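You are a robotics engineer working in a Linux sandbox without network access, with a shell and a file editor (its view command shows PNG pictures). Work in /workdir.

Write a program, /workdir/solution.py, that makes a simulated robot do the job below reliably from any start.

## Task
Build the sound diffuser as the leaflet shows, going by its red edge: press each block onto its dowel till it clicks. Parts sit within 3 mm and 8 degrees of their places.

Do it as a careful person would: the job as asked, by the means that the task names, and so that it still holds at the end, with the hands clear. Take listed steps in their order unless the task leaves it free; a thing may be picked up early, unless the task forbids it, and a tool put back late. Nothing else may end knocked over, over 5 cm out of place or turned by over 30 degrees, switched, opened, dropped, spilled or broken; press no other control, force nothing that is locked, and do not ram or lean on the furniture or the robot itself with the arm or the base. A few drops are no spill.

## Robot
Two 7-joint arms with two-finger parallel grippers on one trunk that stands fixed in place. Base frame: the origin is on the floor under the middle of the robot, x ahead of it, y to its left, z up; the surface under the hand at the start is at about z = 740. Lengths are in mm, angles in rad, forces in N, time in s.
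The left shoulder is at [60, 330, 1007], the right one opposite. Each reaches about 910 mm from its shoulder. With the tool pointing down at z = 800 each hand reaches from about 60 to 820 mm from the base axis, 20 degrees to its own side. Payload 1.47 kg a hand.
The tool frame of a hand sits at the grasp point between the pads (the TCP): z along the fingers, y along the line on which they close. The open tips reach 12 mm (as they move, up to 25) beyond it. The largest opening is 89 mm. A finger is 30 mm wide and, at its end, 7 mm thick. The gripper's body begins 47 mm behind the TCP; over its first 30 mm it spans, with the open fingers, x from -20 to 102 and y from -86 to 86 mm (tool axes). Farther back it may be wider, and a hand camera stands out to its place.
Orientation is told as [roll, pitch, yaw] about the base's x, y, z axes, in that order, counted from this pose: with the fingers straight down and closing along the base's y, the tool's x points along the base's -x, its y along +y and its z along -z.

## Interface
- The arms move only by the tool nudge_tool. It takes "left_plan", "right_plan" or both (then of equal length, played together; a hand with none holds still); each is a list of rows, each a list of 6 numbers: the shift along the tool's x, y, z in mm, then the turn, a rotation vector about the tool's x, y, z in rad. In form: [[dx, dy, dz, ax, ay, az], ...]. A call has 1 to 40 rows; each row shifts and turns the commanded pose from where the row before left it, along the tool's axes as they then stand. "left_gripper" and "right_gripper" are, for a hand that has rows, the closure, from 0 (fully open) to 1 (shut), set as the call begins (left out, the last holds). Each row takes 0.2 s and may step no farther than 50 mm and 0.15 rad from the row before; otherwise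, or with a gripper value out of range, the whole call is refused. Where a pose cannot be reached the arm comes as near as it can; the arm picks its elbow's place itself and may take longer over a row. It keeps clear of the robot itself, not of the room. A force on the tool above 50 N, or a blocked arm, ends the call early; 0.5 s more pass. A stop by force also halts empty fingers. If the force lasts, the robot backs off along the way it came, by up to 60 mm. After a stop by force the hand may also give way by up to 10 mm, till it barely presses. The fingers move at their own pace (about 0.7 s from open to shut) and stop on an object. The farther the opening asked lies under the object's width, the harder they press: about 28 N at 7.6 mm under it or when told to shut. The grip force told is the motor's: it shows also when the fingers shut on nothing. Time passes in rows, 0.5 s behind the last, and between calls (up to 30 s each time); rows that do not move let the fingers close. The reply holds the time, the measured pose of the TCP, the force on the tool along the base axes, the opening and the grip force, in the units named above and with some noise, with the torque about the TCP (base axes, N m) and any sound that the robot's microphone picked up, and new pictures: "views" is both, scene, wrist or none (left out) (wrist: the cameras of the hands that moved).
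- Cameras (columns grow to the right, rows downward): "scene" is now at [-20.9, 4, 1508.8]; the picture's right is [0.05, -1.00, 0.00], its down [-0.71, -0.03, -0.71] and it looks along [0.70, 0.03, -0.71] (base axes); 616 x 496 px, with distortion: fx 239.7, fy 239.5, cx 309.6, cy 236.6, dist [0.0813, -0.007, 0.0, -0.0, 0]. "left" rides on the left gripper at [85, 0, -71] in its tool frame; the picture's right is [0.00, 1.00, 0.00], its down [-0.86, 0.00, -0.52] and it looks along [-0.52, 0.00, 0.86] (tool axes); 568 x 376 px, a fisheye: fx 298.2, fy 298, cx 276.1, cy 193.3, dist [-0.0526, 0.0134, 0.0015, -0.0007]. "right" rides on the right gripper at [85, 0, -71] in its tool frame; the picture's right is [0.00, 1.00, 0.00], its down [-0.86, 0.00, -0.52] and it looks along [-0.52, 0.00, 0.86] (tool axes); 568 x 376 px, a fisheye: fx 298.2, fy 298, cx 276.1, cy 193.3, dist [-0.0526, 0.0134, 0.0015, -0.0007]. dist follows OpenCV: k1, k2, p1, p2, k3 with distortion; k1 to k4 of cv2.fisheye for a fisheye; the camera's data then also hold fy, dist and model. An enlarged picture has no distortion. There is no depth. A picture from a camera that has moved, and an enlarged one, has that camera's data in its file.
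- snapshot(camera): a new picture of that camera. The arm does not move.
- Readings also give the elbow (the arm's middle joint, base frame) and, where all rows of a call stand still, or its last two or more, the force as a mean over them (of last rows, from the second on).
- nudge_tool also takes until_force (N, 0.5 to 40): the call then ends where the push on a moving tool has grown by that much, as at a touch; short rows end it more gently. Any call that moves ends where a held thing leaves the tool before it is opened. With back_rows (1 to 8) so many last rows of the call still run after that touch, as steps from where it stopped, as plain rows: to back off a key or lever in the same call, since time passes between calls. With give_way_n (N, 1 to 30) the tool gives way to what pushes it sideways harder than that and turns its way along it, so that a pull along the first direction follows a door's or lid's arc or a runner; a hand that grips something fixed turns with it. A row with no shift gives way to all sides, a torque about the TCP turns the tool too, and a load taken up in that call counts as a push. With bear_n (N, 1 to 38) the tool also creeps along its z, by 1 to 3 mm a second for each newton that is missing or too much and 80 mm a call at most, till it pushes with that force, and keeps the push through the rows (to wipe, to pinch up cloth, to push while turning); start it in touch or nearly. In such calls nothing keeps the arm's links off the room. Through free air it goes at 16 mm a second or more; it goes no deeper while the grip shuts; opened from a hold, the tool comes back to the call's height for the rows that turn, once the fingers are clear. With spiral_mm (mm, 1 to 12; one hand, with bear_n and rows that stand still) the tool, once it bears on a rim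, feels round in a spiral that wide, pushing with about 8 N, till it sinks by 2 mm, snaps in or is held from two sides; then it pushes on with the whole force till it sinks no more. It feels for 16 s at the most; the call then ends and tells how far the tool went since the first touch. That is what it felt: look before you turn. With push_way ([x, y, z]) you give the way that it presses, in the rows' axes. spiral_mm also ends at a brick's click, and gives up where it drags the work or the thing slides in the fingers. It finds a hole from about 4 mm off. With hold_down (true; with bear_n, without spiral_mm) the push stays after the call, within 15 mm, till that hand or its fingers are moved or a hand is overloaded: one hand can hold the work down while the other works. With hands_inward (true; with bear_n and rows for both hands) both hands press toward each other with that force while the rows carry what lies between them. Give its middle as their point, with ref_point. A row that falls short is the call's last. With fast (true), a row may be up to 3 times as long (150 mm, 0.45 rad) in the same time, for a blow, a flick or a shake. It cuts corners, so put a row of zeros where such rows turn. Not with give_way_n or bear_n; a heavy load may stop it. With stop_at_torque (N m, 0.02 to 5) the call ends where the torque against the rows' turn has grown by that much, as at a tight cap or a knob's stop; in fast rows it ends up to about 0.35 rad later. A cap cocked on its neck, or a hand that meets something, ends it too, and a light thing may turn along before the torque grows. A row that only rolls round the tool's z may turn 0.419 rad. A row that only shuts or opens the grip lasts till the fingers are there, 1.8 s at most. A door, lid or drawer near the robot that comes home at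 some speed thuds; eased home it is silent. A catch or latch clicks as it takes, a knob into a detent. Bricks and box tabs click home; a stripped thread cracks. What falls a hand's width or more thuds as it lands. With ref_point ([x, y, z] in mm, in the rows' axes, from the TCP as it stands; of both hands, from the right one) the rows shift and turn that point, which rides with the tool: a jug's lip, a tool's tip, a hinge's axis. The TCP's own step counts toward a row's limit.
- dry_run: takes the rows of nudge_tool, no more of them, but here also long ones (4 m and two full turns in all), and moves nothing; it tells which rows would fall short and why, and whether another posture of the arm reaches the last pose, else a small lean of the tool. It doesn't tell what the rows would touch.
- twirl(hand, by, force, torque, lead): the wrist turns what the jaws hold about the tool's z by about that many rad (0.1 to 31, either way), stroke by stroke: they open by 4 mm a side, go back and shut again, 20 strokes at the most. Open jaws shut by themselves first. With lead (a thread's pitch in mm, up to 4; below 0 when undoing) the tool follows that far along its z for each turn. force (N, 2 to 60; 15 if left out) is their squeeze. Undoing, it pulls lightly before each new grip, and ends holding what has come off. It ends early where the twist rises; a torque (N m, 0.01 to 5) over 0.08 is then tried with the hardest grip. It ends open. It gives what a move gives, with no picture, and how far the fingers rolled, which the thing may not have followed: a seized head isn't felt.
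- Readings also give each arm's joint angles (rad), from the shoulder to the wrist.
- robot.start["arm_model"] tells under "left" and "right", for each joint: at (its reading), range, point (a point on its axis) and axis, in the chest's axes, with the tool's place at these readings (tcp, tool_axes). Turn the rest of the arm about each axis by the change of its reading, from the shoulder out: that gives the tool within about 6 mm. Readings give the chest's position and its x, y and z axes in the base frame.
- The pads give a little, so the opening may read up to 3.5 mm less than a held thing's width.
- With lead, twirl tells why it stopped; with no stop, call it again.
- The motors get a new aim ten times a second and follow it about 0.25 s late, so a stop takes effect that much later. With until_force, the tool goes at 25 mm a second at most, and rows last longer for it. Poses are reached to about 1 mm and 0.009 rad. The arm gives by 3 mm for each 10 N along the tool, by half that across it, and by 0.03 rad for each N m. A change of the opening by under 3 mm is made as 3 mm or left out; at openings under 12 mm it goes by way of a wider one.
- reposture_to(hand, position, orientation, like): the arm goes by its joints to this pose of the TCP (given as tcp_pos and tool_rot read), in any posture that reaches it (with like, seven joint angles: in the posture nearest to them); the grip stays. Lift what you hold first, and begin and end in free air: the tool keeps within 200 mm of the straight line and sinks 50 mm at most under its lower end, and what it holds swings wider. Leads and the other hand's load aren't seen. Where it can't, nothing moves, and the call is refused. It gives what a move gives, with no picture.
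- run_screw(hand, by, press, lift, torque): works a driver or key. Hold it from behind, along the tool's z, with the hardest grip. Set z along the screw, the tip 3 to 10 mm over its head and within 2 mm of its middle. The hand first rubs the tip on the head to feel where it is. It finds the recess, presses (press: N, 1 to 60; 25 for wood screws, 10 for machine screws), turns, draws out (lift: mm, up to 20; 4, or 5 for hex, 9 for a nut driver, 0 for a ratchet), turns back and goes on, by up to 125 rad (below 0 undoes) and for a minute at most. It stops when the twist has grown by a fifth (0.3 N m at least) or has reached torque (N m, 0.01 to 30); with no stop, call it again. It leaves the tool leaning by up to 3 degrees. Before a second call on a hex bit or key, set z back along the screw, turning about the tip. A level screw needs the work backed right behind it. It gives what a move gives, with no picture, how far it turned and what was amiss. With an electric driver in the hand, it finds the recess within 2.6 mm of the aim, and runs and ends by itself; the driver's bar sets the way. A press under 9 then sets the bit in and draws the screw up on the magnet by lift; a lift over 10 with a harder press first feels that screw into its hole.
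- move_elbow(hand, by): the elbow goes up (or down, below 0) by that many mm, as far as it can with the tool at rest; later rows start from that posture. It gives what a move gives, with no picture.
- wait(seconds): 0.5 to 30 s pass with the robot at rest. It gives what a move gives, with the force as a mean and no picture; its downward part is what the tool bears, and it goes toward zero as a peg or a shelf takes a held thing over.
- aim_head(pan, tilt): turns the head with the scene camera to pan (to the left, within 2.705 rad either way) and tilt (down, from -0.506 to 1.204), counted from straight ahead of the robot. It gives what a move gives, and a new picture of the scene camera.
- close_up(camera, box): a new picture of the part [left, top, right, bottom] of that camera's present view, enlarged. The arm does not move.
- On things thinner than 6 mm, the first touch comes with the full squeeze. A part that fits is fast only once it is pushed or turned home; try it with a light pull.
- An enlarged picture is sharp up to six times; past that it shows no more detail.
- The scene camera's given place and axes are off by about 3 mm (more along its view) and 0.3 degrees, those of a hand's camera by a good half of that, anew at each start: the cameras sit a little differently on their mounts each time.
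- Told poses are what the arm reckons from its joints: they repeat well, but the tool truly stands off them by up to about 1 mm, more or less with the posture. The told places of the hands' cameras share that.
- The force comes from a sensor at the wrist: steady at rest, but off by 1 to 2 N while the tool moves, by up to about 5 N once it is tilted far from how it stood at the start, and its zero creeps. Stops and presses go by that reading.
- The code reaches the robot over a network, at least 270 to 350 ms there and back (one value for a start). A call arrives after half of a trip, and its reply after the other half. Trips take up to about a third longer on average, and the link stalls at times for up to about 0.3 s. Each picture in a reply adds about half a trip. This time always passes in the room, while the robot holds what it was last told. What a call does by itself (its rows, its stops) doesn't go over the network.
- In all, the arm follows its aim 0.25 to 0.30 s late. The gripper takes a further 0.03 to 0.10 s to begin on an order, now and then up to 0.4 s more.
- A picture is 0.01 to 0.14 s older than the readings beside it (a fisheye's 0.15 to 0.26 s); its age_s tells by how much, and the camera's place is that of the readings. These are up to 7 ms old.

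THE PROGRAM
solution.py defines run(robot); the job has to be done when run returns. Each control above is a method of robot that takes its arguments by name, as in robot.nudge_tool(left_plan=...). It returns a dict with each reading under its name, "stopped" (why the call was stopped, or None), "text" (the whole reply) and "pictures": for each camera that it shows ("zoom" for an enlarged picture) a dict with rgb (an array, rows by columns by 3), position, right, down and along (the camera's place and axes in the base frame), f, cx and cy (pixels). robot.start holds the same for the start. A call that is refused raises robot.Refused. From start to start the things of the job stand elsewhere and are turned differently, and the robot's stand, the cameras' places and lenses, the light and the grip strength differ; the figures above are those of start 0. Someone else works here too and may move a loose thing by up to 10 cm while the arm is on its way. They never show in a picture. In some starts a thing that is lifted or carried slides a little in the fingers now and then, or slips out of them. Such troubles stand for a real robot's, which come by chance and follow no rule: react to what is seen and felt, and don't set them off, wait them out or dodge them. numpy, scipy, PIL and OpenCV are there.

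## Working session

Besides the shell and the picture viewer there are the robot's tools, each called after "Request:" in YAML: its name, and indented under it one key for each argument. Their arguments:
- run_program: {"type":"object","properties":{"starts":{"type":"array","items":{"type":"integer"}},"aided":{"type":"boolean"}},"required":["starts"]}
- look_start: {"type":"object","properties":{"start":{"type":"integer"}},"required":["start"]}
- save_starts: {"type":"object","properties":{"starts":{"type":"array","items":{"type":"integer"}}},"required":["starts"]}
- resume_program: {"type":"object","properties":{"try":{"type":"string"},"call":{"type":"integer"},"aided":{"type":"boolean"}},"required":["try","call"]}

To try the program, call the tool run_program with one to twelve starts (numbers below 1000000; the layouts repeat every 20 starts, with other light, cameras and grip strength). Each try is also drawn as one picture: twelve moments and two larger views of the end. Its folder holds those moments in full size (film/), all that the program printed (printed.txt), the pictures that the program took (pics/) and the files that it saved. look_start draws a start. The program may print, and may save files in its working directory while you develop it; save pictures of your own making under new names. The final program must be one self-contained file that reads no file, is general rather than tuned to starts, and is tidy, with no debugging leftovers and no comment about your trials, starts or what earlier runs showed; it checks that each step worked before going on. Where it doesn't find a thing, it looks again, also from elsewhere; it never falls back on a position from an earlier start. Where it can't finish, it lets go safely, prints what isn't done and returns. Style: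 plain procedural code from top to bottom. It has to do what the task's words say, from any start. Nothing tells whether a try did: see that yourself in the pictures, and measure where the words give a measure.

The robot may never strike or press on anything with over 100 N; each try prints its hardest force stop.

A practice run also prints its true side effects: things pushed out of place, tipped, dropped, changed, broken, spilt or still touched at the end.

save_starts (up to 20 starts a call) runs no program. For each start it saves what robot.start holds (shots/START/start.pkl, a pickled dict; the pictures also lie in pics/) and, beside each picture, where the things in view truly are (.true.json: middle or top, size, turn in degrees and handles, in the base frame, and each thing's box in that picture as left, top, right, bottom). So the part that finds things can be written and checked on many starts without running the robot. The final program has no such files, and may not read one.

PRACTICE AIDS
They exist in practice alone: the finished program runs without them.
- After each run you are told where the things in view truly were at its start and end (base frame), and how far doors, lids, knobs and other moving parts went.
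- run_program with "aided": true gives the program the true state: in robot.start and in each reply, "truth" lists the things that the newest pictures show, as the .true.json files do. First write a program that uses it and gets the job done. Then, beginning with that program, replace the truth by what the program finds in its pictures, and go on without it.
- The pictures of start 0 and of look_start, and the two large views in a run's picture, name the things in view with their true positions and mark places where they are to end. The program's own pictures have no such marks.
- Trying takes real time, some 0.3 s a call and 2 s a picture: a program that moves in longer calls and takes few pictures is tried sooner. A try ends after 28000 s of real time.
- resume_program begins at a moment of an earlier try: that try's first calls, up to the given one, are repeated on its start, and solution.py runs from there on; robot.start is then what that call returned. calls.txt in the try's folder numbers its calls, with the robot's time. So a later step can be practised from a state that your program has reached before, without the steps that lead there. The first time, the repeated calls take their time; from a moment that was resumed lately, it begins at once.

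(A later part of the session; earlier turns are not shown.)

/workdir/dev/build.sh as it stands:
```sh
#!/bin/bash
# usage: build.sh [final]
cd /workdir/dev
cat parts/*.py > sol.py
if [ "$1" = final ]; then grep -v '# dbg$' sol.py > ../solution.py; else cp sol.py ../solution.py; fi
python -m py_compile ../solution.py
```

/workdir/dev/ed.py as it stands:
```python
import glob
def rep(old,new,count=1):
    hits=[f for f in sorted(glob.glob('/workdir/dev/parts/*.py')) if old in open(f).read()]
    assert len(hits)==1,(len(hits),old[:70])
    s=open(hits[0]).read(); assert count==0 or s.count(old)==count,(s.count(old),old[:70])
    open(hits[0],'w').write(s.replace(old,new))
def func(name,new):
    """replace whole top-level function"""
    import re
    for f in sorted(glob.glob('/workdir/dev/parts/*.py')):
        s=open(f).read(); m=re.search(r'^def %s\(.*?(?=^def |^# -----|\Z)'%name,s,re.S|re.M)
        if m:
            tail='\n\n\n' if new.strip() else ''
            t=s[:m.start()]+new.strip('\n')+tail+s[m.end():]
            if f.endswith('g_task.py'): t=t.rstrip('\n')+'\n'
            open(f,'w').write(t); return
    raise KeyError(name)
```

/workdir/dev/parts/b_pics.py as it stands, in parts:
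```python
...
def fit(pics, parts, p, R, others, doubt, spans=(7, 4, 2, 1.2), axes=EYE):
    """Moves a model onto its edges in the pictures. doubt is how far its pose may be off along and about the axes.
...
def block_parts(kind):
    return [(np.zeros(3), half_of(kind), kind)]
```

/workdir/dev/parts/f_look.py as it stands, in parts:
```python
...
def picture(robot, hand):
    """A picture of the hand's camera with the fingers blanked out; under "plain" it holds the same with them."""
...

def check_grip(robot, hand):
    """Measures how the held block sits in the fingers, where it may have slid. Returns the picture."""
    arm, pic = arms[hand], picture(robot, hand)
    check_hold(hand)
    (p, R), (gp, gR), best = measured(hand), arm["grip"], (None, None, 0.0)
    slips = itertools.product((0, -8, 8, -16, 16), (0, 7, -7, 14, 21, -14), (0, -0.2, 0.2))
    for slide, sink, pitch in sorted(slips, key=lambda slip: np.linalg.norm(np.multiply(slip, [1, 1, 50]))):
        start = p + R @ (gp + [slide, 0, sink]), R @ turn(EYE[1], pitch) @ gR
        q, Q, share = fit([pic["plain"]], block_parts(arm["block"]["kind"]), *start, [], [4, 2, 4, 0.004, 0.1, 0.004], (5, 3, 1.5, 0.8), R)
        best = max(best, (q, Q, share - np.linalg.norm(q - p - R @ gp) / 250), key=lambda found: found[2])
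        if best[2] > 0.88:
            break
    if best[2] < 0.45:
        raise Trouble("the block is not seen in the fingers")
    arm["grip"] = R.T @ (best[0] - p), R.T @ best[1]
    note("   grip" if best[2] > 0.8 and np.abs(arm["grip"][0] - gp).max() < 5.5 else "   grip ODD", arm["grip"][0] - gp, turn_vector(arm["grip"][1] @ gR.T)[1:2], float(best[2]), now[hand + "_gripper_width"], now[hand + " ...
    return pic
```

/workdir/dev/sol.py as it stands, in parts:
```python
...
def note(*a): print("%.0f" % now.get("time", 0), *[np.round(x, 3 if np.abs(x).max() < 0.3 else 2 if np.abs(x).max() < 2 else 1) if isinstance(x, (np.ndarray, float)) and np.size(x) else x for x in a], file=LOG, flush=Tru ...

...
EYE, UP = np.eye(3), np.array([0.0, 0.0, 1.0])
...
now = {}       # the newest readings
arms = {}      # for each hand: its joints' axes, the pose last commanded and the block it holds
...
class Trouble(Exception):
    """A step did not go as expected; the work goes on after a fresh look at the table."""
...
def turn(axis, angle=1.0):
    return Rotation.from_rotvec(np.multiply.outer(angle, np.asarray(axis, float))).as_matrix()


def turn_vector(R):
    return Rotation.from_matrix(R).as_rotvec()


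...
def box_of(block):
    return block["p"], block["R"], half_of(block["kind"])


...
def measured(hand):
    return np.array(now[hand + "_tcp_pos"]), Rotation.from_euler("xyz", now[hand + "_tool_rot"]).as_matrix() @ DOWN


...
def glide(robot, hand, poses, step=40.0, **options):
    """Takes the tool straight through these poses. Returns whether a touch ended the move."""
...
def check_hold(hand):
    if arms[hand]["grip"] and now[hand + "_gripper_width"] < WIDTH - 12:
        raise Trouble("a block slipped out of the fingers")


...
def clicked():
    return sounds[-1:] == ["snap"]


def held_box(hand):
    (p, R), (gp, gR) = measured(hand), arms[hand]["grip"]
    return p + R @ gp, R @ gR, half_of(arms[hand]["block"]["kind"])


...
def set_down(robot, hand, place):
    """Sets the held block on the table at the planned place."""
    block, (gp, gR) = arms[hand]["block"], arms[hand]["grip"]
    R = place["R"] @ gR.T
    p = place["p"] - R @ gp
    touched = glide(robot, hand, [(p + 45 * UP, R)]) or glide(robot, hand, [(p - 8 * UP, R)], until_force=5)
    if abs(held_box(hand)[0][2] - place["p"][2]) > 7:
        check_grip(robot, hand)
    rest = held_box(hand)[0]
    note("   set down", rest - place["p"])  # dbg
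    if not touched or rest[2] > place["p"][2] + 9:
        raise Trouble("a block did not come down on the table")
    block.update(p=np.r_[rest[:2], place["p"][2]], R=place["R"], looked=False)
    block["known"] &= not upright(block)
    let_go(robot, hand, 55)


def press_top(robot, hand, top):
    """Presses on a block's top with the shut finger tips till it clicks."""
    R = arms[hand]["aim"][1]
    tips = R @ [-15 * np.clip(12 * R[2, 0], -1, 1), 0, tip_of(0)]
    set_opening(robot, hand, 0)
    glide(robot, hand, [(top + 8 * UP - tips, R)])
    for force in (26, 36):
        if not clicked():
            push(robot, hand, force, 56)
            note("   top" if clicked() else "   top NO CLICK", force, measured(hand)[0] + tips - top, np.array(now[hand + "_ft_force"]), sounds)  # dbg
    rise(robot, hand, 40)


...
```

```bash
cd /workdir/dev; cat > e1.py <<'EOF'
from ed import *
func("check_grip",'''
def check_grip(robot, hand, hemmed_in=False):
    """Measures how the held block sits in the fingers, where it may have slid. Returns the picture.

    Between its neighbours little of it shows, so there only a very clear slide counts."""
    arm, pic = arms[hand], picture(robot, hand)
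    check_hold(hand)
    (p, R), (gp, gR), best = measured(hand), arm["grip"], (None, None, 0.0)
    seated = [box_of(b) for b in blocks if b["cell"]]
    slips = itertools.product((0, -8, 8, -16, 16), (0, 7, -7, 14, 21, -14), (0, -0.2, 0.2))
    for slide, sink, pitch in sorted(slips, key=lambda slip: np.linalg.norm(np.multiply(slip, [1, 1, 50]))):
        start = p + R @ (gp + [slide, 0, sink]), R @ turn(EYE[1], pitch) @ gR
        q, Q, share = fit([pic["plain"]], block_parts(arm["block"]["kind"]), *start, seated, [4, 2, 4, 0.004, 0.1, 0.004], (5, 3, 1.5, 0.8), R)
        change = np.linalg.norm(q - p - R @ gp) / 250 + np.linalg.norm(turn_vector(Q.T @ R @ gR)) / 3
        best = max(best, (q, Q, share - change), key=lambda found: found[2])
        if best[2] > 0.88:
            break
    pickle.dump((arm["grip"], arm["block"]["kind"], (p, R), seated), open("grip_%04d.pkl" % now["time"], "wb")) if best[2] < 0.8 else None  # dbg
    if best[2] > (0.8 if hemmed_in else 0.4):
        arm["grip"] = R.T @ (best[0] - p), R.T @ best[1]
    elif not hemmed_in:
        raise Trouble("the block is not seen in the fingers")
    note("   grip" if (best[2] > 0.75 or hemmed_in) and np.abs(arm["grip"][0] - gp).max() < 8 else "   grip ODD", arm["grip"][0] - gp, turn_vector(arm["grip"][1] @ gR.T)[1:2], float(best[2]), now[hand + "_gripper_width"])  # dbg
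    return pic
''')
rep('''        if not clicked():
            check_grip(robot, hand)
''','''        if not clicked():
            check_grip(robot, hand, hemmed_in=True)
''')
rep('''    touched = glide(robot, hand, [(p + 45 * UP, R)]) or glide(robot, hand, [(p - 8 * UP, R)], until_force=5)
    if abs(held_box(hand)[0][2] - place["p"][2]) > 7:
        check_grip(robot, hand)
''','''    glide(robot, hand, [(p + 45 * UP, R)])
    if not glide(robot, hand, [(p - 12 * UP, R)], until_force=5) or abs(held_box(hand)[0][2] - place["p"][2]) > 9:
        check_grip(robot, hand)
''')
rep('''    if not touched or rest[2] > place["p"][2] + 9:''','''    if rest[2] > place["p"][2] + 9:''')
rep('''block.update(p=np.r_[rest[:2], place["p"][2]], R=place["R"], looked=False)''','''block.update(p=np.r_[rest[:2], place["p"][2]], R=place["R"], flat=True, looked=False)''')
EOF
python e1.py; ./build.sh; awk '$1>1250' ../runs/014_start14/log.txt | grep -E "MOVE|TROUBLE" | cut -c1-100 | sed 's/lean 0 //; s/room.*//' | head -42 | cut -c1-78 | pr -2 -t -w 160
```

```text
1251 MOVE 2 [349   0 759] [1. 0. 0.] known lay left 0.85 tilt 0 end 0		1739 MOVE 2 [351   0 759] [1. 0. 0.] known lay left 0.85 tilt 0 end 0
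1273 MOVE 2 [ 410 -110	759] [1. 0. 0.] known lay left 0.6 tilt 0 end 0		1752 TROUBLE the left hand was stopped: stopped in row 3 (left hand): the held
1294 MOVE 2 [350   0 759] [1. 0. 0.] known lay left 0.85 tilt 0 end 0		1818 MOVE 2 [325   1 759] [-0.9	 0.3  0. ]  lay left 1.32 tilt 0 end 0
1316 MOVE 2 [ 410 -110	759] [1. 0. 0.] known lay left 0.6 tilt 0 end 0		1830 MOVE 2 [326   0 759] [ 0.9 -0.3 -0. ] known stand left 2.6 tilt 20 end 70
1337 MOVE 2 [350   0 759] [1. 0. 0.] known lay left 0.85 tilt 0 end 0		1855 MOVE 2 [351   0 780] [0. 0. 1.]  dowel left 2.2 tilt 0 end 0
1360 MOVE 2 [ 410 -110	759] [1. 0. 0.] known lay left 0.6 tilt 0 end 0		1892 MOVE 3 [ 753 -278	805] [-0.  0.  1.]  dowel right 1.17 tilt 0 end 0
1382 MOVE 2 [350   0 759] [1. 0. 0.] known lay left 0.85 tilt 0 end 0		1921 TROUBLE the block is not seen in the fingers
1404 MOVE 2 [ 410 -110	759] [1. 0. 0.] known lay left 0.6 tilt 0 end 0		2004 MOVE 3 [351   2 792] [-0. -0.  1.]	 dowel right 1.04 tilt 0 end 0
1425 MOVE 2 [350   0 759] [1. 0. 0.] known lay left 0.85 tilt 0 end 0		2051 TROUBLE the block is not seen in the fingers
1447 MOVE 2 [ 410 -110	759] [1. 0. 0.] known lay left 0.6 tilt 0 end 0		2134 MOVE 3 [ 413 -108	792] [-0.  0.  1.]  dowel right 1.03 tilt 0 end 0
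1469 MOVE 2 [350   0 759] [1. 0. 0.] known lay left 0.85 tilt 0 end 0		2168 TROUBLE the block is not seen in the fingers
1492 MOVE 2 [ 410 -110	759] [1. 0. 0.] known lay left 0.6 tilt 0 end 0		2226 MOVE 3 [351   2 792] [-0. -0.  1.]	 dowel right 1.04 tilt 0 end 0
1515 MOVE 2 [350  -1 759] [1. 0. 0.] known lay left 0.85 tilt 0 end 0		2282 MOVE 3 [ 785 -171	771] [ 1.  -0.1	 0. ]  lay right 0.83 tilt 10 end 0
1537 MOVE 2 [ 410 -110	759] [1. 0. 0.] known lay left 0.6 tilt 0 end 0		2288 MOVE 3 [ 789 -174	771] [ 1. -0.  0.]  lay right 0.92 tilt 10 end 0
1549 TROUBLE the left hand was stopped: stopped in row 3 (left hand): the held	2312 TROUBLE a block slipped out of the fingers
1614 MOVE 2 [ 402 -107	759] [1.  0.2 0. ]  lay left 1.12 tilt 0 end 0		2384 MOVE 3 [362   1 759] [ 1. -0. -0.]	 lay left 1.38 tilt 0 end 0
1627 MOVE 2 [ 404 -108	759] [1.  0.3 0. ] known lay left 0.62 tilt 0 end 0	2395 MOVE 3 [360   0 759] [ 1. -0. -0.] known lay left 0.84 tilt 0 end 0
1652 MOVE 2 [351   0 759] [1. 0. 0.] known lay left 0.85 tilt 0 end 0		2420 MOVE 3 [411 109 759] [1. 0. 0.] known stand left 2.2 tilt 20 end 70
1674 MOVE 2 [ 411 -110	759] [1. 0. 0.] known lay left 0.6 tilt 0 end 0		2446 MOVE 3 [350   0 792] [0. 0. 1.]  dowel left 0.96 tilt 0 end 0
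1695 MOVE 2 [351   0 759] [1. 0. 0.] known lay left 0.85 tilt 0 end 0		2452 MOVE 3 [352   3 792] [-0. -0. -1.] known lay left 2.7 tilt 60 end 0
1717 MOVE 2 [ 411 -110	759] [1. 0. 0.] known lay left 0.6 tilt 0 end 0		2483 MOVE 3 [ 411 -111	759] [1. 0. 0.] known lay left 0.6 tilt 0 end 0
```

```bash
cd /workdir/dev; wc -l parts/*.py; cat parts/a_head.py; cat build.sh; cat ed.py
```

```text
  111 parts/a_head.py
  152 parts/b_pics.py
  254 parts/c_find.py
  230 parts/d_plan.py
  149 parts/e_move.py
  186 parts/f_look.py
  259 parts/g_task.py
 1341 total
"""Builds the sound diffuser: reads the leaflet, stands the blocks hole down, presses each onto its dowel.

Lengths are in mm, angles in rad. A pose is a place p and a rotation matrix R. A box is (p, R, half sizes).
A block's own z runs from its hole to its top; the panel's own y runs away from its red edge.
"""
import itertools
import re

import cv2
import numpy as np
from scipy import ndimage
from scipy.spatial.transform import Rotation
import pickle, time  # dbg
LOG = open("log.txt", "w") if __name__ != "sol" else None  # dbg
np.set_printoptions(suppress=True)  # dbg
def note(*a): print("%.0f" % now.get("time", 0), *[np.round(x, 3 if np.abs(x).max() < 0.3 else 2 if np.abs(x).max() < 2 else 1) if isinstance(x, (np.ndarray, float)) and np.size(x) else x for x in a], file=LOG, flush=True)  # dbg

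# Colours; the first four are also the kinds of block, in the order of the leaflet's steps.
CREAM, ORANGE, TEAL, BLACK, WOOD, MAT, RED, UNSEEN = range(8)
NAMES = ["short", "low", "high", "tall"]
LENGTHS = [30.0, 55.0, 80.0, 105.0]
COUNTS = [3, 4, 4, 4]
WIDTH, PITCH, DOWEL = 38.0, 39.0, 9.0
TABLE, BOARD, PANEL_TOP = 740.0, 752.0, 770.0
EYE, UP = np.eye(3), np.array([0.0, 0.0, 1.0])
DOWN = np.diag([-1.0, 1.0, -1.0])
CAMERA = np.array([85.0, 0.0, -71.0])
SIDES = {"left": 1, "right": -1}
# The panel's plate and red stripe as (middle, half sizes, colour), from the middle of its top face.
PANEL_PARTS = [(np.array([0, 0, -9.0]), np.array([107, 77.5, 9.0]), WOOD),
               (np.array([0, -67.25, 0.0]), np.array([100.55, 7.55, 0.01]), RED)]
MIDDLE_ROW = 8.5
BOARD_HALF = np.array([150.0, 370.0, 6.0])

now = {}       # the newest readings
arms = {}      # for each hand: its joints' axes, the pose last commanded and the block it holds
casts = {}     # for each camera: how warm it shows the mat
world = {}     # the board, the panel and the leaflet's place
sounds = []    # every snap and pop heard
misses = []    # the tool poses at which the fingers failed to take a block
blocks = []    # every block found: kind, p, R, whether its hole's end is known, and its cell once seated


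class Trouble(Exception):
    """A step did not go as expected; the work goes on after a fresh look at the table."""


# ---------------------------------------------------------------- geometry

def turn(axis, angle=1.0):
    return Rotation.from_rotvec(np.multiply.outer(angle, np.asarray(axis, float))).as_matrix()


def turn_vector(R):
    return Rotation.from_matrix(R).as_rotvec()


def unit(v):
    return v / (np.linalg.norm(v, axis=-1, keepdims=True) + 1e-12)


def half_of(kind):
    return np.array([WIDTH, WIDTH, LENGTHS[kind]]) / 2


def box_of(block):
    return block["p"], block["R"], half_of(block["kind"])


def placed(boxes, p, R):
    return [(p + R @ c, R @ Q, half) for c, Q, half in boxes]


def gaps(these, those):
    """The widest gap along any separating axis between each of these boxes and each of those."""
    a, A, ha = (np.array(x)[:, None] for x in zip(*these))
    b, B, hb = (np.array(x)[None] for x in zip(*those))
    A, B = np.broadcast_arrays(A.swapaxes(-1, -2), B.swapaxes(-1, -2))
    crossed = np.cross(A[:, :, :, None], B[:, :, None]).reshape(*A.shape[:2], 9, 3)
    axes = unit(np.concatenate([A, B, crossed + 1e-6 * A[:, :, :1]], axis=2))
    reach = sum((np.abs(axes @ M.swapaxes(-1, -2)) * h[:, :, None]).sum(-1) for M, h in ((A, ha), (B, hb)))
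    return (np.abs((axes * (a - b)[:, :, None]).sum(-1)) - reach).max(-1)


def screened(eye, points, boxes):
    """Which of the points are hidden from the eye by one of the boxes."""
    hidden = np.zeros(len(points), bool)
    for p, R, half in boxes:
        start, way = (eye - p) @ R, (points - eye) @ R + 1e-9
        a, b = (-half - start) / way, (half - start) / way
        enter, leave = np.minimum(a, b).max(1), np.maximum(a, b).min(1)
        hidden |= (enter < leave) & (enter > 0) & (enter < 0.995)
    return hidden


def tip_of(opening):
    """How far the finger tips reach beyond the TCP."""
    return np.sqrt(55 ** 2 - (opening / 2 - 9) ** 2) - 30


def hand_boxes(opening):
    """The hand in its tool frame: tips, pads, links and knuckles in pairs, then body, plug, wrist and camera."""
    y, z = opening / 2, tip_of(opening)
    pairs = [(15, y, y + 7, z - 9, z), (16, y, y + 14, z - 38, z - 8), (17, y - 2, y + 20, z - 54, z - 36),
             (12, y, 57 + 0.7 * y, -85, z - 52)]
    spans = [(-x, x, s * y0, s * y1, z0, z1) for x, y0, y1, z0, z1 in pairs for s in (1, -1)]
    spans += [(-22, 22, -51, 51, -80, -46), (-38, 38, -51, 51, -230, -70), (-59, -30, -28, 28, -122, -78),
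              (-70, 70, -70, 70, -310, -205), (37, 95, -14, 14, -132, -88), (71, 111, -23, 23, -101, -60)]
    return [(s.mean(1), EYE, np.ptp(s, axis=1) / 2) for s in np.array(spans, float).reshape(-1, 3, 2)]


#!/bin/bash
# usage: build.sh [final]
cd /workdir/dev
cat parts/*.py > sol.py
if [ "$1" = final ]; then grep -v '# dbg$' sol.py > ../solution.py; else cp sol.py ../solution.py; fi
python -m py_compile ../solution.py
import glob
def rep(old,new,count=1):
    hits=[f for f in sorted(glob.glob('/workdir/dev/parts/*.py')) if old in open(f).read()]
    assert len(hits)==1,(len(hits),old[:70])
    s=open(hits[0]).read(); assert count==0 or s.count(old)==count,(s.count(old),old[:70])
    open(hits[0],'w').write(s.replace(old,new))
def func(name,new):
    """replace whole top-level function"""
    import re
    for f in sorted(glob.glob('/workdir/dev/parts/*.py')):
        s=open(f).read(); m=re.search(r'^def %s\(.*?(?=^def |^# -----|\Z)'%name,s,re.S|re.M)
        if m:
            tail='\n\n\n' if new.strip() else ''
            t=s[:m.start()]+new.strip('\n')+tail+s[m.end():]
            if f.endswith('g_task.py'): t=t.rstrip('\n')+'\n'
            open(f,'w').write(t); return
    raise KeyError(name)
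```

```bash
cd /workdir/dev; cat parts/d_plan.py
```

```text
# ---------------------------------------------------------------- planning

def forward(hand, q):
    """The tool's poses at these rows of joint angles, and each joint's point and axis."""
    arm = arms[hand]
    R, shift, points, axes = np.tile(EYE, (len(q), 1, 1)), np.zeros((len(q), 3)), [], []
    for point, axis, angle in zip(arm["point"], arm["axis"], (q - arm["at"]).T):
        points.append(R @ point + shift)
        axes.append(R @ axis)
        R = R @ turn(axis, angle)
        shift = points[-1] - R @ point
    return R @ arm["tcp"] + shift, R @ arm["tool"], np.stack(points, 1), np.stack(axes, 1)


def inverse(hand, p, R, seed=None):
    """Joint angles, with the elbow up, for rows of tool poses, and how strained each posture is (inf: out of reach)."""
    arm, count = arms[hand], len(p)
    wrist = p - 247 * R[:, :, 2] - arm["point"][0]
    if seed is None:
        p, R, wrist = (np.concatenate([x, x]) for x in (p, R, wrist))
        q = np.tile([0, 0.3, 0, 1.5, 0, 1.2, 0], (2 * count, 1))
        q[:, 0], q[count:, 5] = -SIDES[hand] * np.arctan2(wrist[:, 1], wrist[:, 0]), -0.7
        rest = forward(hand, q)[1].swapaxes(1, 2) @ R
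        q[:, 6] = np.arctan2(rest[:, 1, 0] - rest[:, 0, 1], rest[:, 0, 0] + rest[:, 1, 1])
    else:
        q = np.tile(seed, (count, 1))
    for _ in range(22):
        place, tool, points, axes = forward(hand, q)
        miss = np.c_[(p - place) / 300, turn_vector(R @ tool.swapaxes(1, 2))]
        J = np.concatenate([np.cross(axes, place[:, None] - points) / 300, axes], 2)
        J[:, 2] = 0
        step = (J @ np.linalg.solve(J.swapaxes(1, 2) @ J + 5e-4 * np.eye(6), miss[..., None]))[..., 0]
        q = q + step * 0.45 / np.maximum(np.abs(step).max(1, keepdims=True), 0.45)
    if seed is None:
        q[:, [4, 6]] = (q[:, [4, 6]] + np.pi) % (2 * np.pi) - np.pi
    slack = np.minimum(q - arm["range"][:, 0], arm["range"][:, 1] - q).min(1)
    fine = (np.abs(miss).max(1) < 0.002) & (slack > 0.1) & (q[:, 3] > 0.62) & (np.abs(q[:, 5]) > 0.3)
    fine &= (np.hypot(wrist[:, 0], wrist[:, 1]) > 230) & (wrist[:, 0] > 130) & (q[:, 0] < 1.12)
    strain = 3 * np.maximum(0.95 - q[:, 3], 0) + 2 * np.maximum(0.4 - slack, 0) + 0.1 * np.abs(q[:, 4:]).sum(1) + 0.5 * (q[:, 5] < 0.5)
    strain = np.where(fine, strain, np.inf).reshape(-1, count)
    return q.reshape(-1, count, 7)[strain.argmin(0), np.arange(count)], strain.min(0)


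def reachable(hand, p, R, cost):
    """Those of the tool poses that the arm reaches, the cheapest first, as (cost, number, joint angles)."""
    wrist = p - 247 * R[:, :, 2] - arms[hand]["point"][0]
    along = (wrist * R[:, :, 2]).sum(1)
    near = np.hypot(along, np.sqrt(np.maximum((wrist ** 2).sum(1) - along ** 2, 0)) - 76) < 650
    numbers = np.flatnonzero(near & (R[:, 2, 2] < -0.15))
    if not len(numbers):
        return []
    q, strain = inverse(hand, p[numbers], R[numbers])
    total = cost[numbers] + strain
    return [(total[i], numbers[i], q[i]) for i in np.argsort(total) if total[i] < np.inf]


def cell_pose(cell):
    """The place of the foot of a cell's dowel, and the panel's turn."""
    p, R = world["panel"]
    return p + R @ [(cell[1] - 2) * PITCH, MIDDLE_ROW + (cell[0] - 1) * PITCH, 0], R


def obstacles(but=None):
    """Boxes round all that stands in the room, and last of them the table, the board and the panel."""
    if not (world["board"] and world["panel"] and world["leaflet"]):
        return [(np.array([650, 0, TABLE]), EYE, np.array([600, 900, 130]))]
    middle, _, half = world["board"]
    boxes = [box_of(b) for b in blocks if b is not but] + [world["leaflet"]]
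    boxes.append((middle + [half[0] + 250, 0, 0], EYE, np.array([190, 700, 60])))
    taken = [b["cell"] for b in blocks]
    for cell in itertools.product(range(3), range(5)):
        if cell not in taken:
            p, R = cell_pose(cell)
            boxes.append((p + UP * DOWEL / 2, R, np.array([3, 3, DOWEL / 2])))
    return boxes + fixtures()


def room(these, those):
    """The least gap between two sets of boxes, told up to 40 mm."""
    a, _, ha = map(np.array, zip(*these))
    b, B, hb = map(np.array, zip(*those))
    outside = np.maximum(np.abs((a[:, None, None] - b[None, :, None]) @ B)[:, :, 0] - hb, 0)
    near = np.linalg.norm(outside, axis=2) - np.linalg.norm(ha, axis=1)[:, None] < 40
    if not near.any():
        return 40.0
    return min(gaps([these[i] for i in np.flatnonzero(near.any(1))], [those[i] for i in np.flatnonzero(near.any(0))]).min(), 40.0)


def hand_room(p, R, opening, others):
    boxes = [(c, Q, half + 3 * (i > 5)) for i, (c, Q, half) in enumerate(hand_boxes(opening))]
    return room(placed(boxes, p, R), others)


def station(hand, p, R, q, opening, box, others, least):
    """Checks a tool pose at which the hand takes or leaves the block in box, and its straight way there from above.

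    Returns the room that the hand has, the place where that way begins and the joint angles there; or None."""
    space = hand_room(p, R, opening, others + [box])
    if space < least:
        return None
    way = unit(UP - R[:, 1] * R[2, 1])
    foot = box[0][2] - np.abs(box[1][2]) @ box[2]
    column = (box[0] + 200 * UP, EYE, np.abs(box[1]) @ box[2] + 220 * UP)
    tops = [c[2] + np.abs(Q[2]) @ half for (c, Q, half), gap in zip(others, gaps([column], others)[0]) if gap < 25]
    rise = max(60, (max(tops, default=0) + 14 - foot) / way[2])
    above, strain = inverse(hand, p + np.outer([rise / 2, rise], way), np.array([R, R]), q)
    if strain.max() == np.inf:
        return None
    space = min(space, *[hand_room(p + h * way, R, opening, others + [box]) for h in np.linspace(0, rise, 6)[1:]])
    return (space, p + rise * way, above[1]) if space >= least else None


def grasps(kind):
    """Tool poses in a block's own frame, each with its cost and by how much its fingers lean off the block's sides."""
    end, found = LENGTHS[kind] / 2 - 10, []
    for side, tilt, lean in itertools.product(range(4), np.radians(range(-180, 180, 10)), np.radians([0, -12, 12])):
        R = turn(UP, side * np.pi / 2) @ DOWN @ turn(EYE[1], tilt) @ turn(EYE[0], lean)
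        spots = [end * np.sign(np.cos(tilt))] if abs(np.cos(tilt)) > 0.7 else np.linspace(4 - end, end - 4, 1 + 2 * min(kind, 2))
        for spot, depth in itertools.product(spots, (10, 5, 1) if lean == 0 else (4, -1)):
            found.append((spot * UP + R[:, 2] * (depth - tip_of(WIDTH)), R, 0.12 * (10 - depth) + 25 * abs(lean), lean))
    return [np.array(x) for x in zip(*found)]


def free_cells(kind):
    taken = [b["cell"] for b in blocks]
    return [cell for cell in np.ndindex(3, 5) if world["figure"][cell] == kind and cell not in taken]


def goals(block, aim):
    """Poses that a block may be taken to, with their costs and cells: aim is "dowel", "stand" or "lay".

    The dowels that are hardest to reach are the cheapest, so that they are done while there is room round them."""
    kind, found = block["kind"], []
    if aim == "dowel":
        for cell, side in itertools.product(free_cells(kind), range(4)):
            p, R = cell_pose(cell)
            far = min(np.linalg.norm(p - arm["point"][0]) for arm in arms.values())
            found.append((p + UP * LENGTHS[kind] / 2, R @ turn(UP, side * np.pi / 2), max(720 - far, 0) / 60, cell))
        return found
    front = world["board"][0][0] - BOARD_HALF[0]
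    others = obstacles(block)[:-3] + fixtures()[-1:]
    for x, y in itertools.product((front - 110, front - 170), (0, -110, 110, -220, 220)):
        spot = (np.array([x, y, TABLE + 50]), EYE, np.array([30, 30, 50]))
        if room([spot], others) >= 40 and np.hypot(*(block["p"] - spot[0])[:2]) > 40 * (upright(block) or aim == "lay"):
            for yaw, side in itertools.product(np.arange(12) * np.pi / 6, range(4 if aim == "lay" else 1)):
                p, R = resting(kind, [x, y], TABLE, yaw, aim == "lay")
                askew = (aim == "lay") * (1 - (R[0, 2] if block["known"] else abs(R[0, 2])))
                found.append((p, R @ turn(UP, side * np.pi / 2), abs(y) / 200 + (front - x - 110) / 200 + 2 * askew, None))
    return found


def plan_place(hand, block, grip, targets):
    """The best of the goals for a block that sits in the hand with the pose grip, or None."""
    if not targets:
        return None
    P, Q, cost, cells = zip(*targets)
    R = np.array(Q) @ grip[1].T
    p = np.array(P) - R @ grip[0]
    cost = np.array(cost) + np.where(np.abs(R[:, 2, 1]) < 0.2, np.arccos(np.clip(-R[:, 2, 2], -1, 1)) ** 2 * (6 if cells[0] else 1), np.inf)
    others = obstacles(block)
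    for total, i, q in reachable(hand, p, R, cost)[:8]:
        box = (P[i], Q[i], half_of(block["kind"]) - [4, 4, 0])
        found = station(hand, p[i], R[i], q, WIDTH + 12, box, others, 1.0 if arms[hand]["grip"] else 3.0)
        if found:
            return dict(cost=total, p=P[i], R=Q[i], cell=cells[i], above=found[1], tool=R[i], q=found[2])
    return None


def plan_move(block, aim, hands):
    """The best way to take the block and bring it to one of the aim's goals, or None."""
    targets = goals(block, aim)
    if not targets:
        return None
    gp, gR, cost, lean = grasps(block["kind"])
    p, R = block["p"] + gp @ block["R"].T, block["R"] @ gR
    square = gR @ turn(EYE[0], -lean)
    upright = {"dowel": square[:, 2, 2] < -0.8, "stand": square[:, 2, 2] < -0.15, "lay": np.abs(square[:, 2, 2]) < 0.8}[aim]
    end_tilt = np.zeros(len(p)) if aim == "lay" else np.arccos(np.clip(-square[:, 2, 2], -1, 1))
    cost = cost + np.arccos(np.clip(-R[:, 2, 2], -1, 1)) ** 2 + end_tilt ** 2 * (6 if aim == "dowel" else 1)
    cost = cost + (np.abs(gp[:, 2] + 14 * gR[:, 2, 2]) / 60 if aim == "lay" else -gp[:, 2] / 100)
    level = (np.abs((block["R"] @ square)[:, 2, 1]) < 0.5) & (R[:, 2, 2] < -0.3)
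    for q, Q in misses:
        level &= (np.linalg.norm(p - q, axis=1) > 15) | (np.abs(R[:, :, 1] @ Q[:, 1]) < 0.99) | (R[:, :, 2] @ Q[:, 2] < 0.95)
    numbers = np.flatnonzero(upright & level)
    options = [(c + 0.5 * arms[hand]["parked"], numbers[i], q, hand) for hand in hands
               for c, i, q in reachable(hand, p[numbers], R[numbers], cost[numbers])]
    others, best, placings = obstacles(block), None, {}
    for base, i, q, hand in sorted(options, key=lambda option: option[0]):
        if best and base > best["cost"] - 0.3 or len(placings) > 60:
            break
        for opening in np.array([56, 48]) + 36 * abs(lean[i]):
            found = station(hand, p[i], R[i], q, opening, box_of(block), others, 2.5)
            if found:
                break
        else:
            continue
        grip = (-square[i].T @ (gp[i] + (tip_of(WIDTH) - 6) * (gR[i, :, 2] - square[i, :, 2])), square[i].T)
        key = (hand, *np.round(grip[0] / 2), *np.round(grip[1][:, 2], 1))
        if key not in placings:
            placings[key] = plan_place(hand, block, grip, targets)
        place = placings[key]
        if place:
            total = base + place["cost"] - end_tilt[i] ** 2 * (6 if aim == "dowel" else 1) + 0.3 * max(7 - found[0], 0)
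            if not best or total < best["cost"]:
                best = dict(cost=total, block=block, aim=aim, hand=hand, grasp=(gp[i], gR[i]), grip=grip,
                            opening=opening, above=found[1], tool=R[i], q=found[2])
                best["info"] = "tilt %.0f lean %.0f end %.0f room %.1f open %.0f" % (np.degrees(np.arccos(-R[i, 2, 2].clip(-1, 1))), np.degrees(lean[i]), np.degrees(end_tilt[i]), found[0], opening), place["cell"], np.round(q, 1).tolist()  # dbg
    return best


def plan_view(hands, target, sights, costs, hidden_by):
    """A hand, tool pose and joint angles that put its camera on one of the sights (offsets from the target), or None."""
    poses = []
    for sight, cost in zip(sights, costs):
        if not screened(target + sight, target + np.vstack([8 * EYE, -8 * EYE]), hidden_by).any():
            for yaw, off in itertools.product(np.arange(12) * np.pi / 6, (0.1, 0.35, 0.55)):
                R, ray = turn(UP, yaw) @ DOWN, np.array([-np.sin(off), 0, np.cos(off)])
                R = Rotation.align_vectors([-unit(sight)], [R @ ray])[0].as_matrix() @ R
                poses.append((target + sight - R @ CAMERA, R, cost + np.arccos(-R[2, 2].clip(-1, 1)) ** 2 + abs(off - 0.35)))
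    if not poses:
        return None
    p, R, cost = map(np.array, zip(*poses))
    options = [(c + 0.5 * arms[hand]["parked"], i, q, hand) for hand in hands for c, i, q in reachable(hand, p, R, cost)]
    others = obstacles()
    for total, i, q, hand in sorted(options, key=lambda option: option[0]):
        if hand_room(p[i], R[i], arms[hand]["opening"], others) > 15:
            return dict(cost=total, hand=hand, above=p[i], tool=R[i], q=q)
    return None
```

```bash
cd /workdir/dev; cat parts/g_task.py
```

```text
# ---------------------------------------------------------------- the job

def upright(block):
    return block["R"][2, 2] > 0.7


def clicked():
    return sounds[-1:] == ["snap"]


def held_box(hand):
    (p, R), (gp, gR) = measured(hand), arms[hand]["grip"]
    return p + R @ gp, R @ gR, half_of(arms[hand]["block"]["kind"])


def take(robot, move):
    """Picks a block up as planned. Returns False if a last look shows that the plan no longer fits."""
    hand, block, (gp, gR) = move["hand"], move["block"], move["grasp"]
    travel(robot, hand, move)
    set_opening(robot, hand, move["opening"])
    pic = picture(robot, hand)
    planned = block["p"] + block["R"] @ gp
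    refresh(pic, block)
    if upright(block) and not block["known"] and check_end(robot, hand, pic, block, 1) and not upright(block):
        return False
    p, R = block["p"] + block["R"] @ gp, block["R"] @ gR
    if hand_room(p, R, move["opening"], obstacles()) < 1:
        return False
    above = p + move["above"] - planned
    misses.append((p, R))
    if glide(robot, hand, [(above, R), (p, R)], until_force=8) and np.linalg.norm(measured(hand)[0] - p) > 3:
        raise Trouble("the fingers met something on the way to a block")
    set_opening(robot, hand, 0)
    if abs(now[hand + "_gripper_width"] - WIDTH) > 4:
        raise Trouble("the fingers did not close on a block")
    misses.pop()
    arms[hand].update(block=block, grip=move["grip"])
    glide(robot, hand, [(above, R)], step=20)
    check_grip(robot, hand)
    return True


def let_go(robot, hand, height):
    arms[hand].update(block=None, grip=None)
    set_opening(robot, hand, WIDTH + 14)
    rise(robot, hand, height)


def set_down(robot, hand, place):
    """Sets the held block on the table at the planned place."""
    block, (gp, gR) = arms[hand]["block"], arms[hand]["grip"]
    R = place["R"] @ gR.T
    p = place["p"] - R @ gp
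    glide(robot, hand, [(p + 45 * UP, R)])
    if not glide(robot, hand, [(p - 12 * UP, R)], until_force=5) or abs(held_box(hand)[0][2] - place["p"][2]) > 9:
        check_grip(robot, hand)
    rest = held_box(hand)[0]
    note("   set down", rest - place["p"])  # dbg
    if rest[2] > place["p"][2] + 9:
        raise Trouble("a block did not come down on the table")
    block.update(p=np.r_[rest[:2], place["p"][2]], R=place["R"], flat=True, looked=False)
    block["known"] &= not upright(block)
    let_go(robot, hand, 55)


def press_top(robot, hand, top):
    """Presses on a block's top with the shut finger tips till it clicks."""
    R = arms[hand]["aim"][1]
    tips = R @ [-15 * np.clip(12 * R[2, 0], -1, 1), 0, tip_of(0)]
    set_opening(robot, hand, 0)
    glide(robot, hand, [(top + 8 * UP - tips, R)])
    for force in (26, 36):
        if not clicked():
            push(robot, hand, force, 56)
            note("   top" if clicked() else "   top NO CLICK", force, measured(hand)[0] + tips - top, np.array(now[hand + "_ft_force"]), sounds)  # dbg
    rise(robot, hand, 40)


def soles_height(hand, foot):
    p, R, half = held_box(hand)
    return (p - half[2] * R[:, 2] - foot)[2]


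def lower(robot, hand, cell, foot):
    """Squares the held block to the panel and lowers it toward the dowel's foot, shying from each neighbour's rim."""
    (gp, gR), panel, (_, held, half) = arms[hand]["grip"], world["panel"][1], held_box(hand)
    sole = gp - gR[:, 2] * half[2]
    R = max(panel @ turn(UP, np.arange(4) * np.pi / 2), key=lambda Q: np.trace(Q.T @ held)) @ gR.T
    glide(robot, hand, [(foot + soles_height(hand, foot) * UP - R @ sole, R)])
    tops = {b["cell"]: LENGTHS[b["kind"]] for b in blocks if b["cell"]}
    rims = [(tops.get((cell[0] + dy, cell[1] + dx), 0), panel @ [dx, dy, 0]) for dx, dy in ((1, 0), (-1, 0), (0, 1), (0, -1))]
    home, path = foot - measured(hand)[1] @ sole, []
    for level in sorted({top for top, _ in rims if top}, reverse=True):
        aside = -0.9 * sum(way for top, way in rims if top == level)
        path += [home + aside + (level + h) * UP for h in (4, -3)]
    glide(robot, hand, [(spot, R) for spot in path + [home + (DOWEL + 4) * UP, home + 2 * UP]], until_force=6)
    note("   lowered to", float(soles_height(hand, foot)), [int(t) for t, _ in rims], measured(hand)[0] - home, np.array(now[hand + "_ft_force"]))  # dbg


def engage(robot, hand, cell, pic):
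    """Slips the held block onto the dowel of this cell with a light hand. Returns the place of the dowel's foot."""
    for _ in range(3):
        around = [box_of(b) for b in blocks if not b["cell"] and b is not arms[hand]["block"]] + [held_box(hand)]
        p, R, share = fit([pic], panel_parts(), *world["panel"], around, [5, 5, 3, 0.001, 0.001, 0.05], (7, 4, 2, 1.2))
        note("   panel", p - world["panel"][0], turn_vector(R @ world["panel"][1].T)[2:], float(share))  # dbg
        if share < 0.45:
            raise Trouble("the panel is not where it was")
        move_panel(np.r_[p[:2], PANEL_TOP], turn(UP, np.arctan2(R[1, 0], R[0, 0])))
        foot = np.r_[cell_pose(cell)[0][:2], p[2]]
        start = soles_height(hand, foot)
        lower(robot, hand, cell, foot)
        for _ in range(3):
            if soles_height(hand, foot) < DOWEL + 4:
                push(robot, hand, 10, 24)
                note("   pushed", float(soles_height(hand, foot)), (held_box(hand)[0] - foot)[:2], np.array(now[hand + "_ft_force"]), sounds)  # dbg
            if clicked() or soles_height(hand, foot) < DOWEL / 2:
                break
            feel_round(robot, hand)
            note("   FELT", float(soles_height(hand, foot)), (held_box(hand)[0] - foot)[:2], np.array(now[hand + "_ft_force"]), sounds)  # dbg
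        if not clicked():
            check_grip(robot, hand, hemmed_in=True)
        if clicked() or soles_height(hand, foot) < DOWEL / 2:
            return foot
        note("   NOT ON", float(soles_height(hand, foot)))  # dbg
        rise(robot, hand, start - soles_height(hand, foot))
        pic = check_grip(robot, hand)
    raise Trouble("a block did not go onto its dowel")


def seat(robot, hand, cell, pic):
    """Puts the held block onto the dowel of this cell, lets go and presses it till it clicks."""
    block = arms[hand]["block"]
    length = LENGTHS[block["kind"]]
    sounds.clear()
    try:
        foot = engage(robot, hand, cell, pic)
        block.update(p=cell_pose(cell)[0] + UP * length / 2, R=world["panel"][1], known=True)
        let_go(robot, hand, 32)
        press_top(robot, hand, foot + UP * length)
    finally:
        if clicked():
            block["cell"] = cell
            arms[hand].update(block=None, grip=None)
            move_panel(*world["panel"])


SABOTAGE = 0.0  # dbg
def drop(robot, hand): p, R = arms[hand]["aim"]; note("DROP"); glide(robot, hand, [(p + np.r_[np.random.uniform(-30, 30, 2), 15], R @ turn(EYE[1], np.random.uniform(-.25, .25)))]); set_opening(robot, hand, 50); set_opening(robot, hand, 0)  # dbg
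def bring(robot, hand, aims):
    """Takes the held block to a goal of the first of these aims that its grip allows."""
    block = arms[hand]["block"]
    for aim in aims:
        place = plan_place(hand, block, arms[hand]["grip"], goals(block, aim))
        if place:
            travel(robot, hand, place)
            if place["cell"] and np.random.rand() < SABOTAGE and not block.get("flat") is False: drop(robot, hand)  # dbg
            pic = check_grip(robot, hand)
            return seat(robot, hand, place["cell"], pic) if place["cell"] else set_down(robot, hand, place)
    raise Trouble("there is no place for the block as it sits in the fingers")


def best_move(candidates, clearing=False):
    """The cheapest move that brings one of these blocks nearer to its dowel, or just out of the way."""
    moves = []
    for block in candidates:
        if upright(block):
            aims = {"stand": 0} if clearing else {"dowel": 0, "stand": 6}
        else:
            aims = {"stand": 0, "lay": 4} if block["known"] else {"lay": 2}
        for aim, extra in aims.items():
            bonus = extra - 4 * (inside_board(block["p"]) < -50)
            if not moves or bonus < min(cost for cost, _ in moves):
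                move = plan_move(block, aim, SIDES)
                moves += [(move["cost"] + bonus, move)] if move else []
    return min(moves, key=lambda pair: pair[0])[1] if moves else None


def advance(robot, kind):
    """Does one step toward seating a block of this kind."""
    loose = [b for b in blocks if not b["cell"]]
    wanted = [b for b in loose if b["kind"] == kind]
    if not wanted:
        raise Trouble(f"a {NAMES[kind]} block is not to be found")
    near = [b for b in loose if b["kind"] != kind and any(gaps([box_of(b)], [box_of(w)]) < 45 for w in wanted)]
    t0 = time.process_time()  # dbg
    move = best_move(wanted) or best_move(near, clearing=True)
    if not move:
        raise Trouble(f"no hand gets at a {NAMES[kind]} block")
    block = move["block"]
    note("MOVE", block["kind"], block["p"].round().astype(int), block["R"][:, 2].round(1), "known" * block["known"], move["aim"], move["hand"], float(move["cost"]), *move["info"][:2], "cpu %.1f" % (time.process_time() - t0))  # dbg
    if not (upright(block) or block["known"] or block.get("looked")):
        look_for_hole(robot, block)
    elif take(robot, move):
        bring(robot, move["hand"], [move["aim"], "stand", "lay"])


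def back_off(robot, hand):
    """Leaves whatever the hand was doing: sets down what it still holds and takes it up, open."""
    arm = arms[hand]
    arm["aim"] = measured(hand)
    if arm["grip"] and now[hand + "_gripper_width"] > WIDTH - 12:
        try:
            rise(robot, hand, 30)
            return bring(robot, hand, ["stand", "lay"])
        except Trouble:
            arm["grip"], (p, R) = None, arm["aim"]
            if now[hand + "_gripper_width"] > WIDTH - 12:
                glide(robot, hand, [(p - 250 * UP, R)], until_force=5)
    if arm["parked"]:
        return
    let_go(robot, hand, 50)


def build(robot):
    """Seats the blocks kind by kind, in the leaflet's order; after any trouble it looks the table over again.

    A kind that can't be finished gets a second turn at the end."""
    stale = True
    for kind in list(range(4)) * 2:
        fruitless = 0
        for _ in range(50):
            left = len(free_cells(kind))
            if not left or fruitless > 4:
                break
            try:
                if stale:
                    for hand in SIDES:
                        back_off(robot, hand)
                    survey(robot, thorough=fruitless > 2)
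                    if fruitless <= 2 and (len(blocks) < sum(COUNTS) or min(inside_board(b["p"]) for b in blocks) < -40):
                        survey(robot, thorough=True)
                    stale = False
                advance(robot, kind)
            except (Trouble, robot.Refused) as trouble:
                print("Looking again:", trouble)
                note("TROUBLE", trouble)  # dbg
                stale, fruitless = True, fruitless + 1
            if len(free_cells(kind)) < left:
                fruitless = 0


def run(robot):
    now.update(robot.start)
    learn_arms(robot.start)
    world.update(board=None, panel=None, leaflet=None, figure=None)
    for hand in SIDES:
        park(robot, hand)
    find_things(robot)
    missing = [name for name in ("board", "panel", "figure") if world[name] is None]
    if missing:
        print("Nothing is done: not found:", ", ".join(missing))
        return
    note("figure", world["figure"].tolist(), world["leaflet"][0], casts)  # dbg
    build(robot)
    for hand in SIDES:
        back_off(robot, hand) if arms[hand]["grip"] else None
        park(robot, hand)
    left = [f"{len(free_cells(kind))} {NAMES[kind]}" for kind in range(4) if free_cells(kind)]
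    print("Not done: blocks still off their dowels: " + ", ".join(left) if left else "All 15 blocks have clicked onto their dowels.")
```

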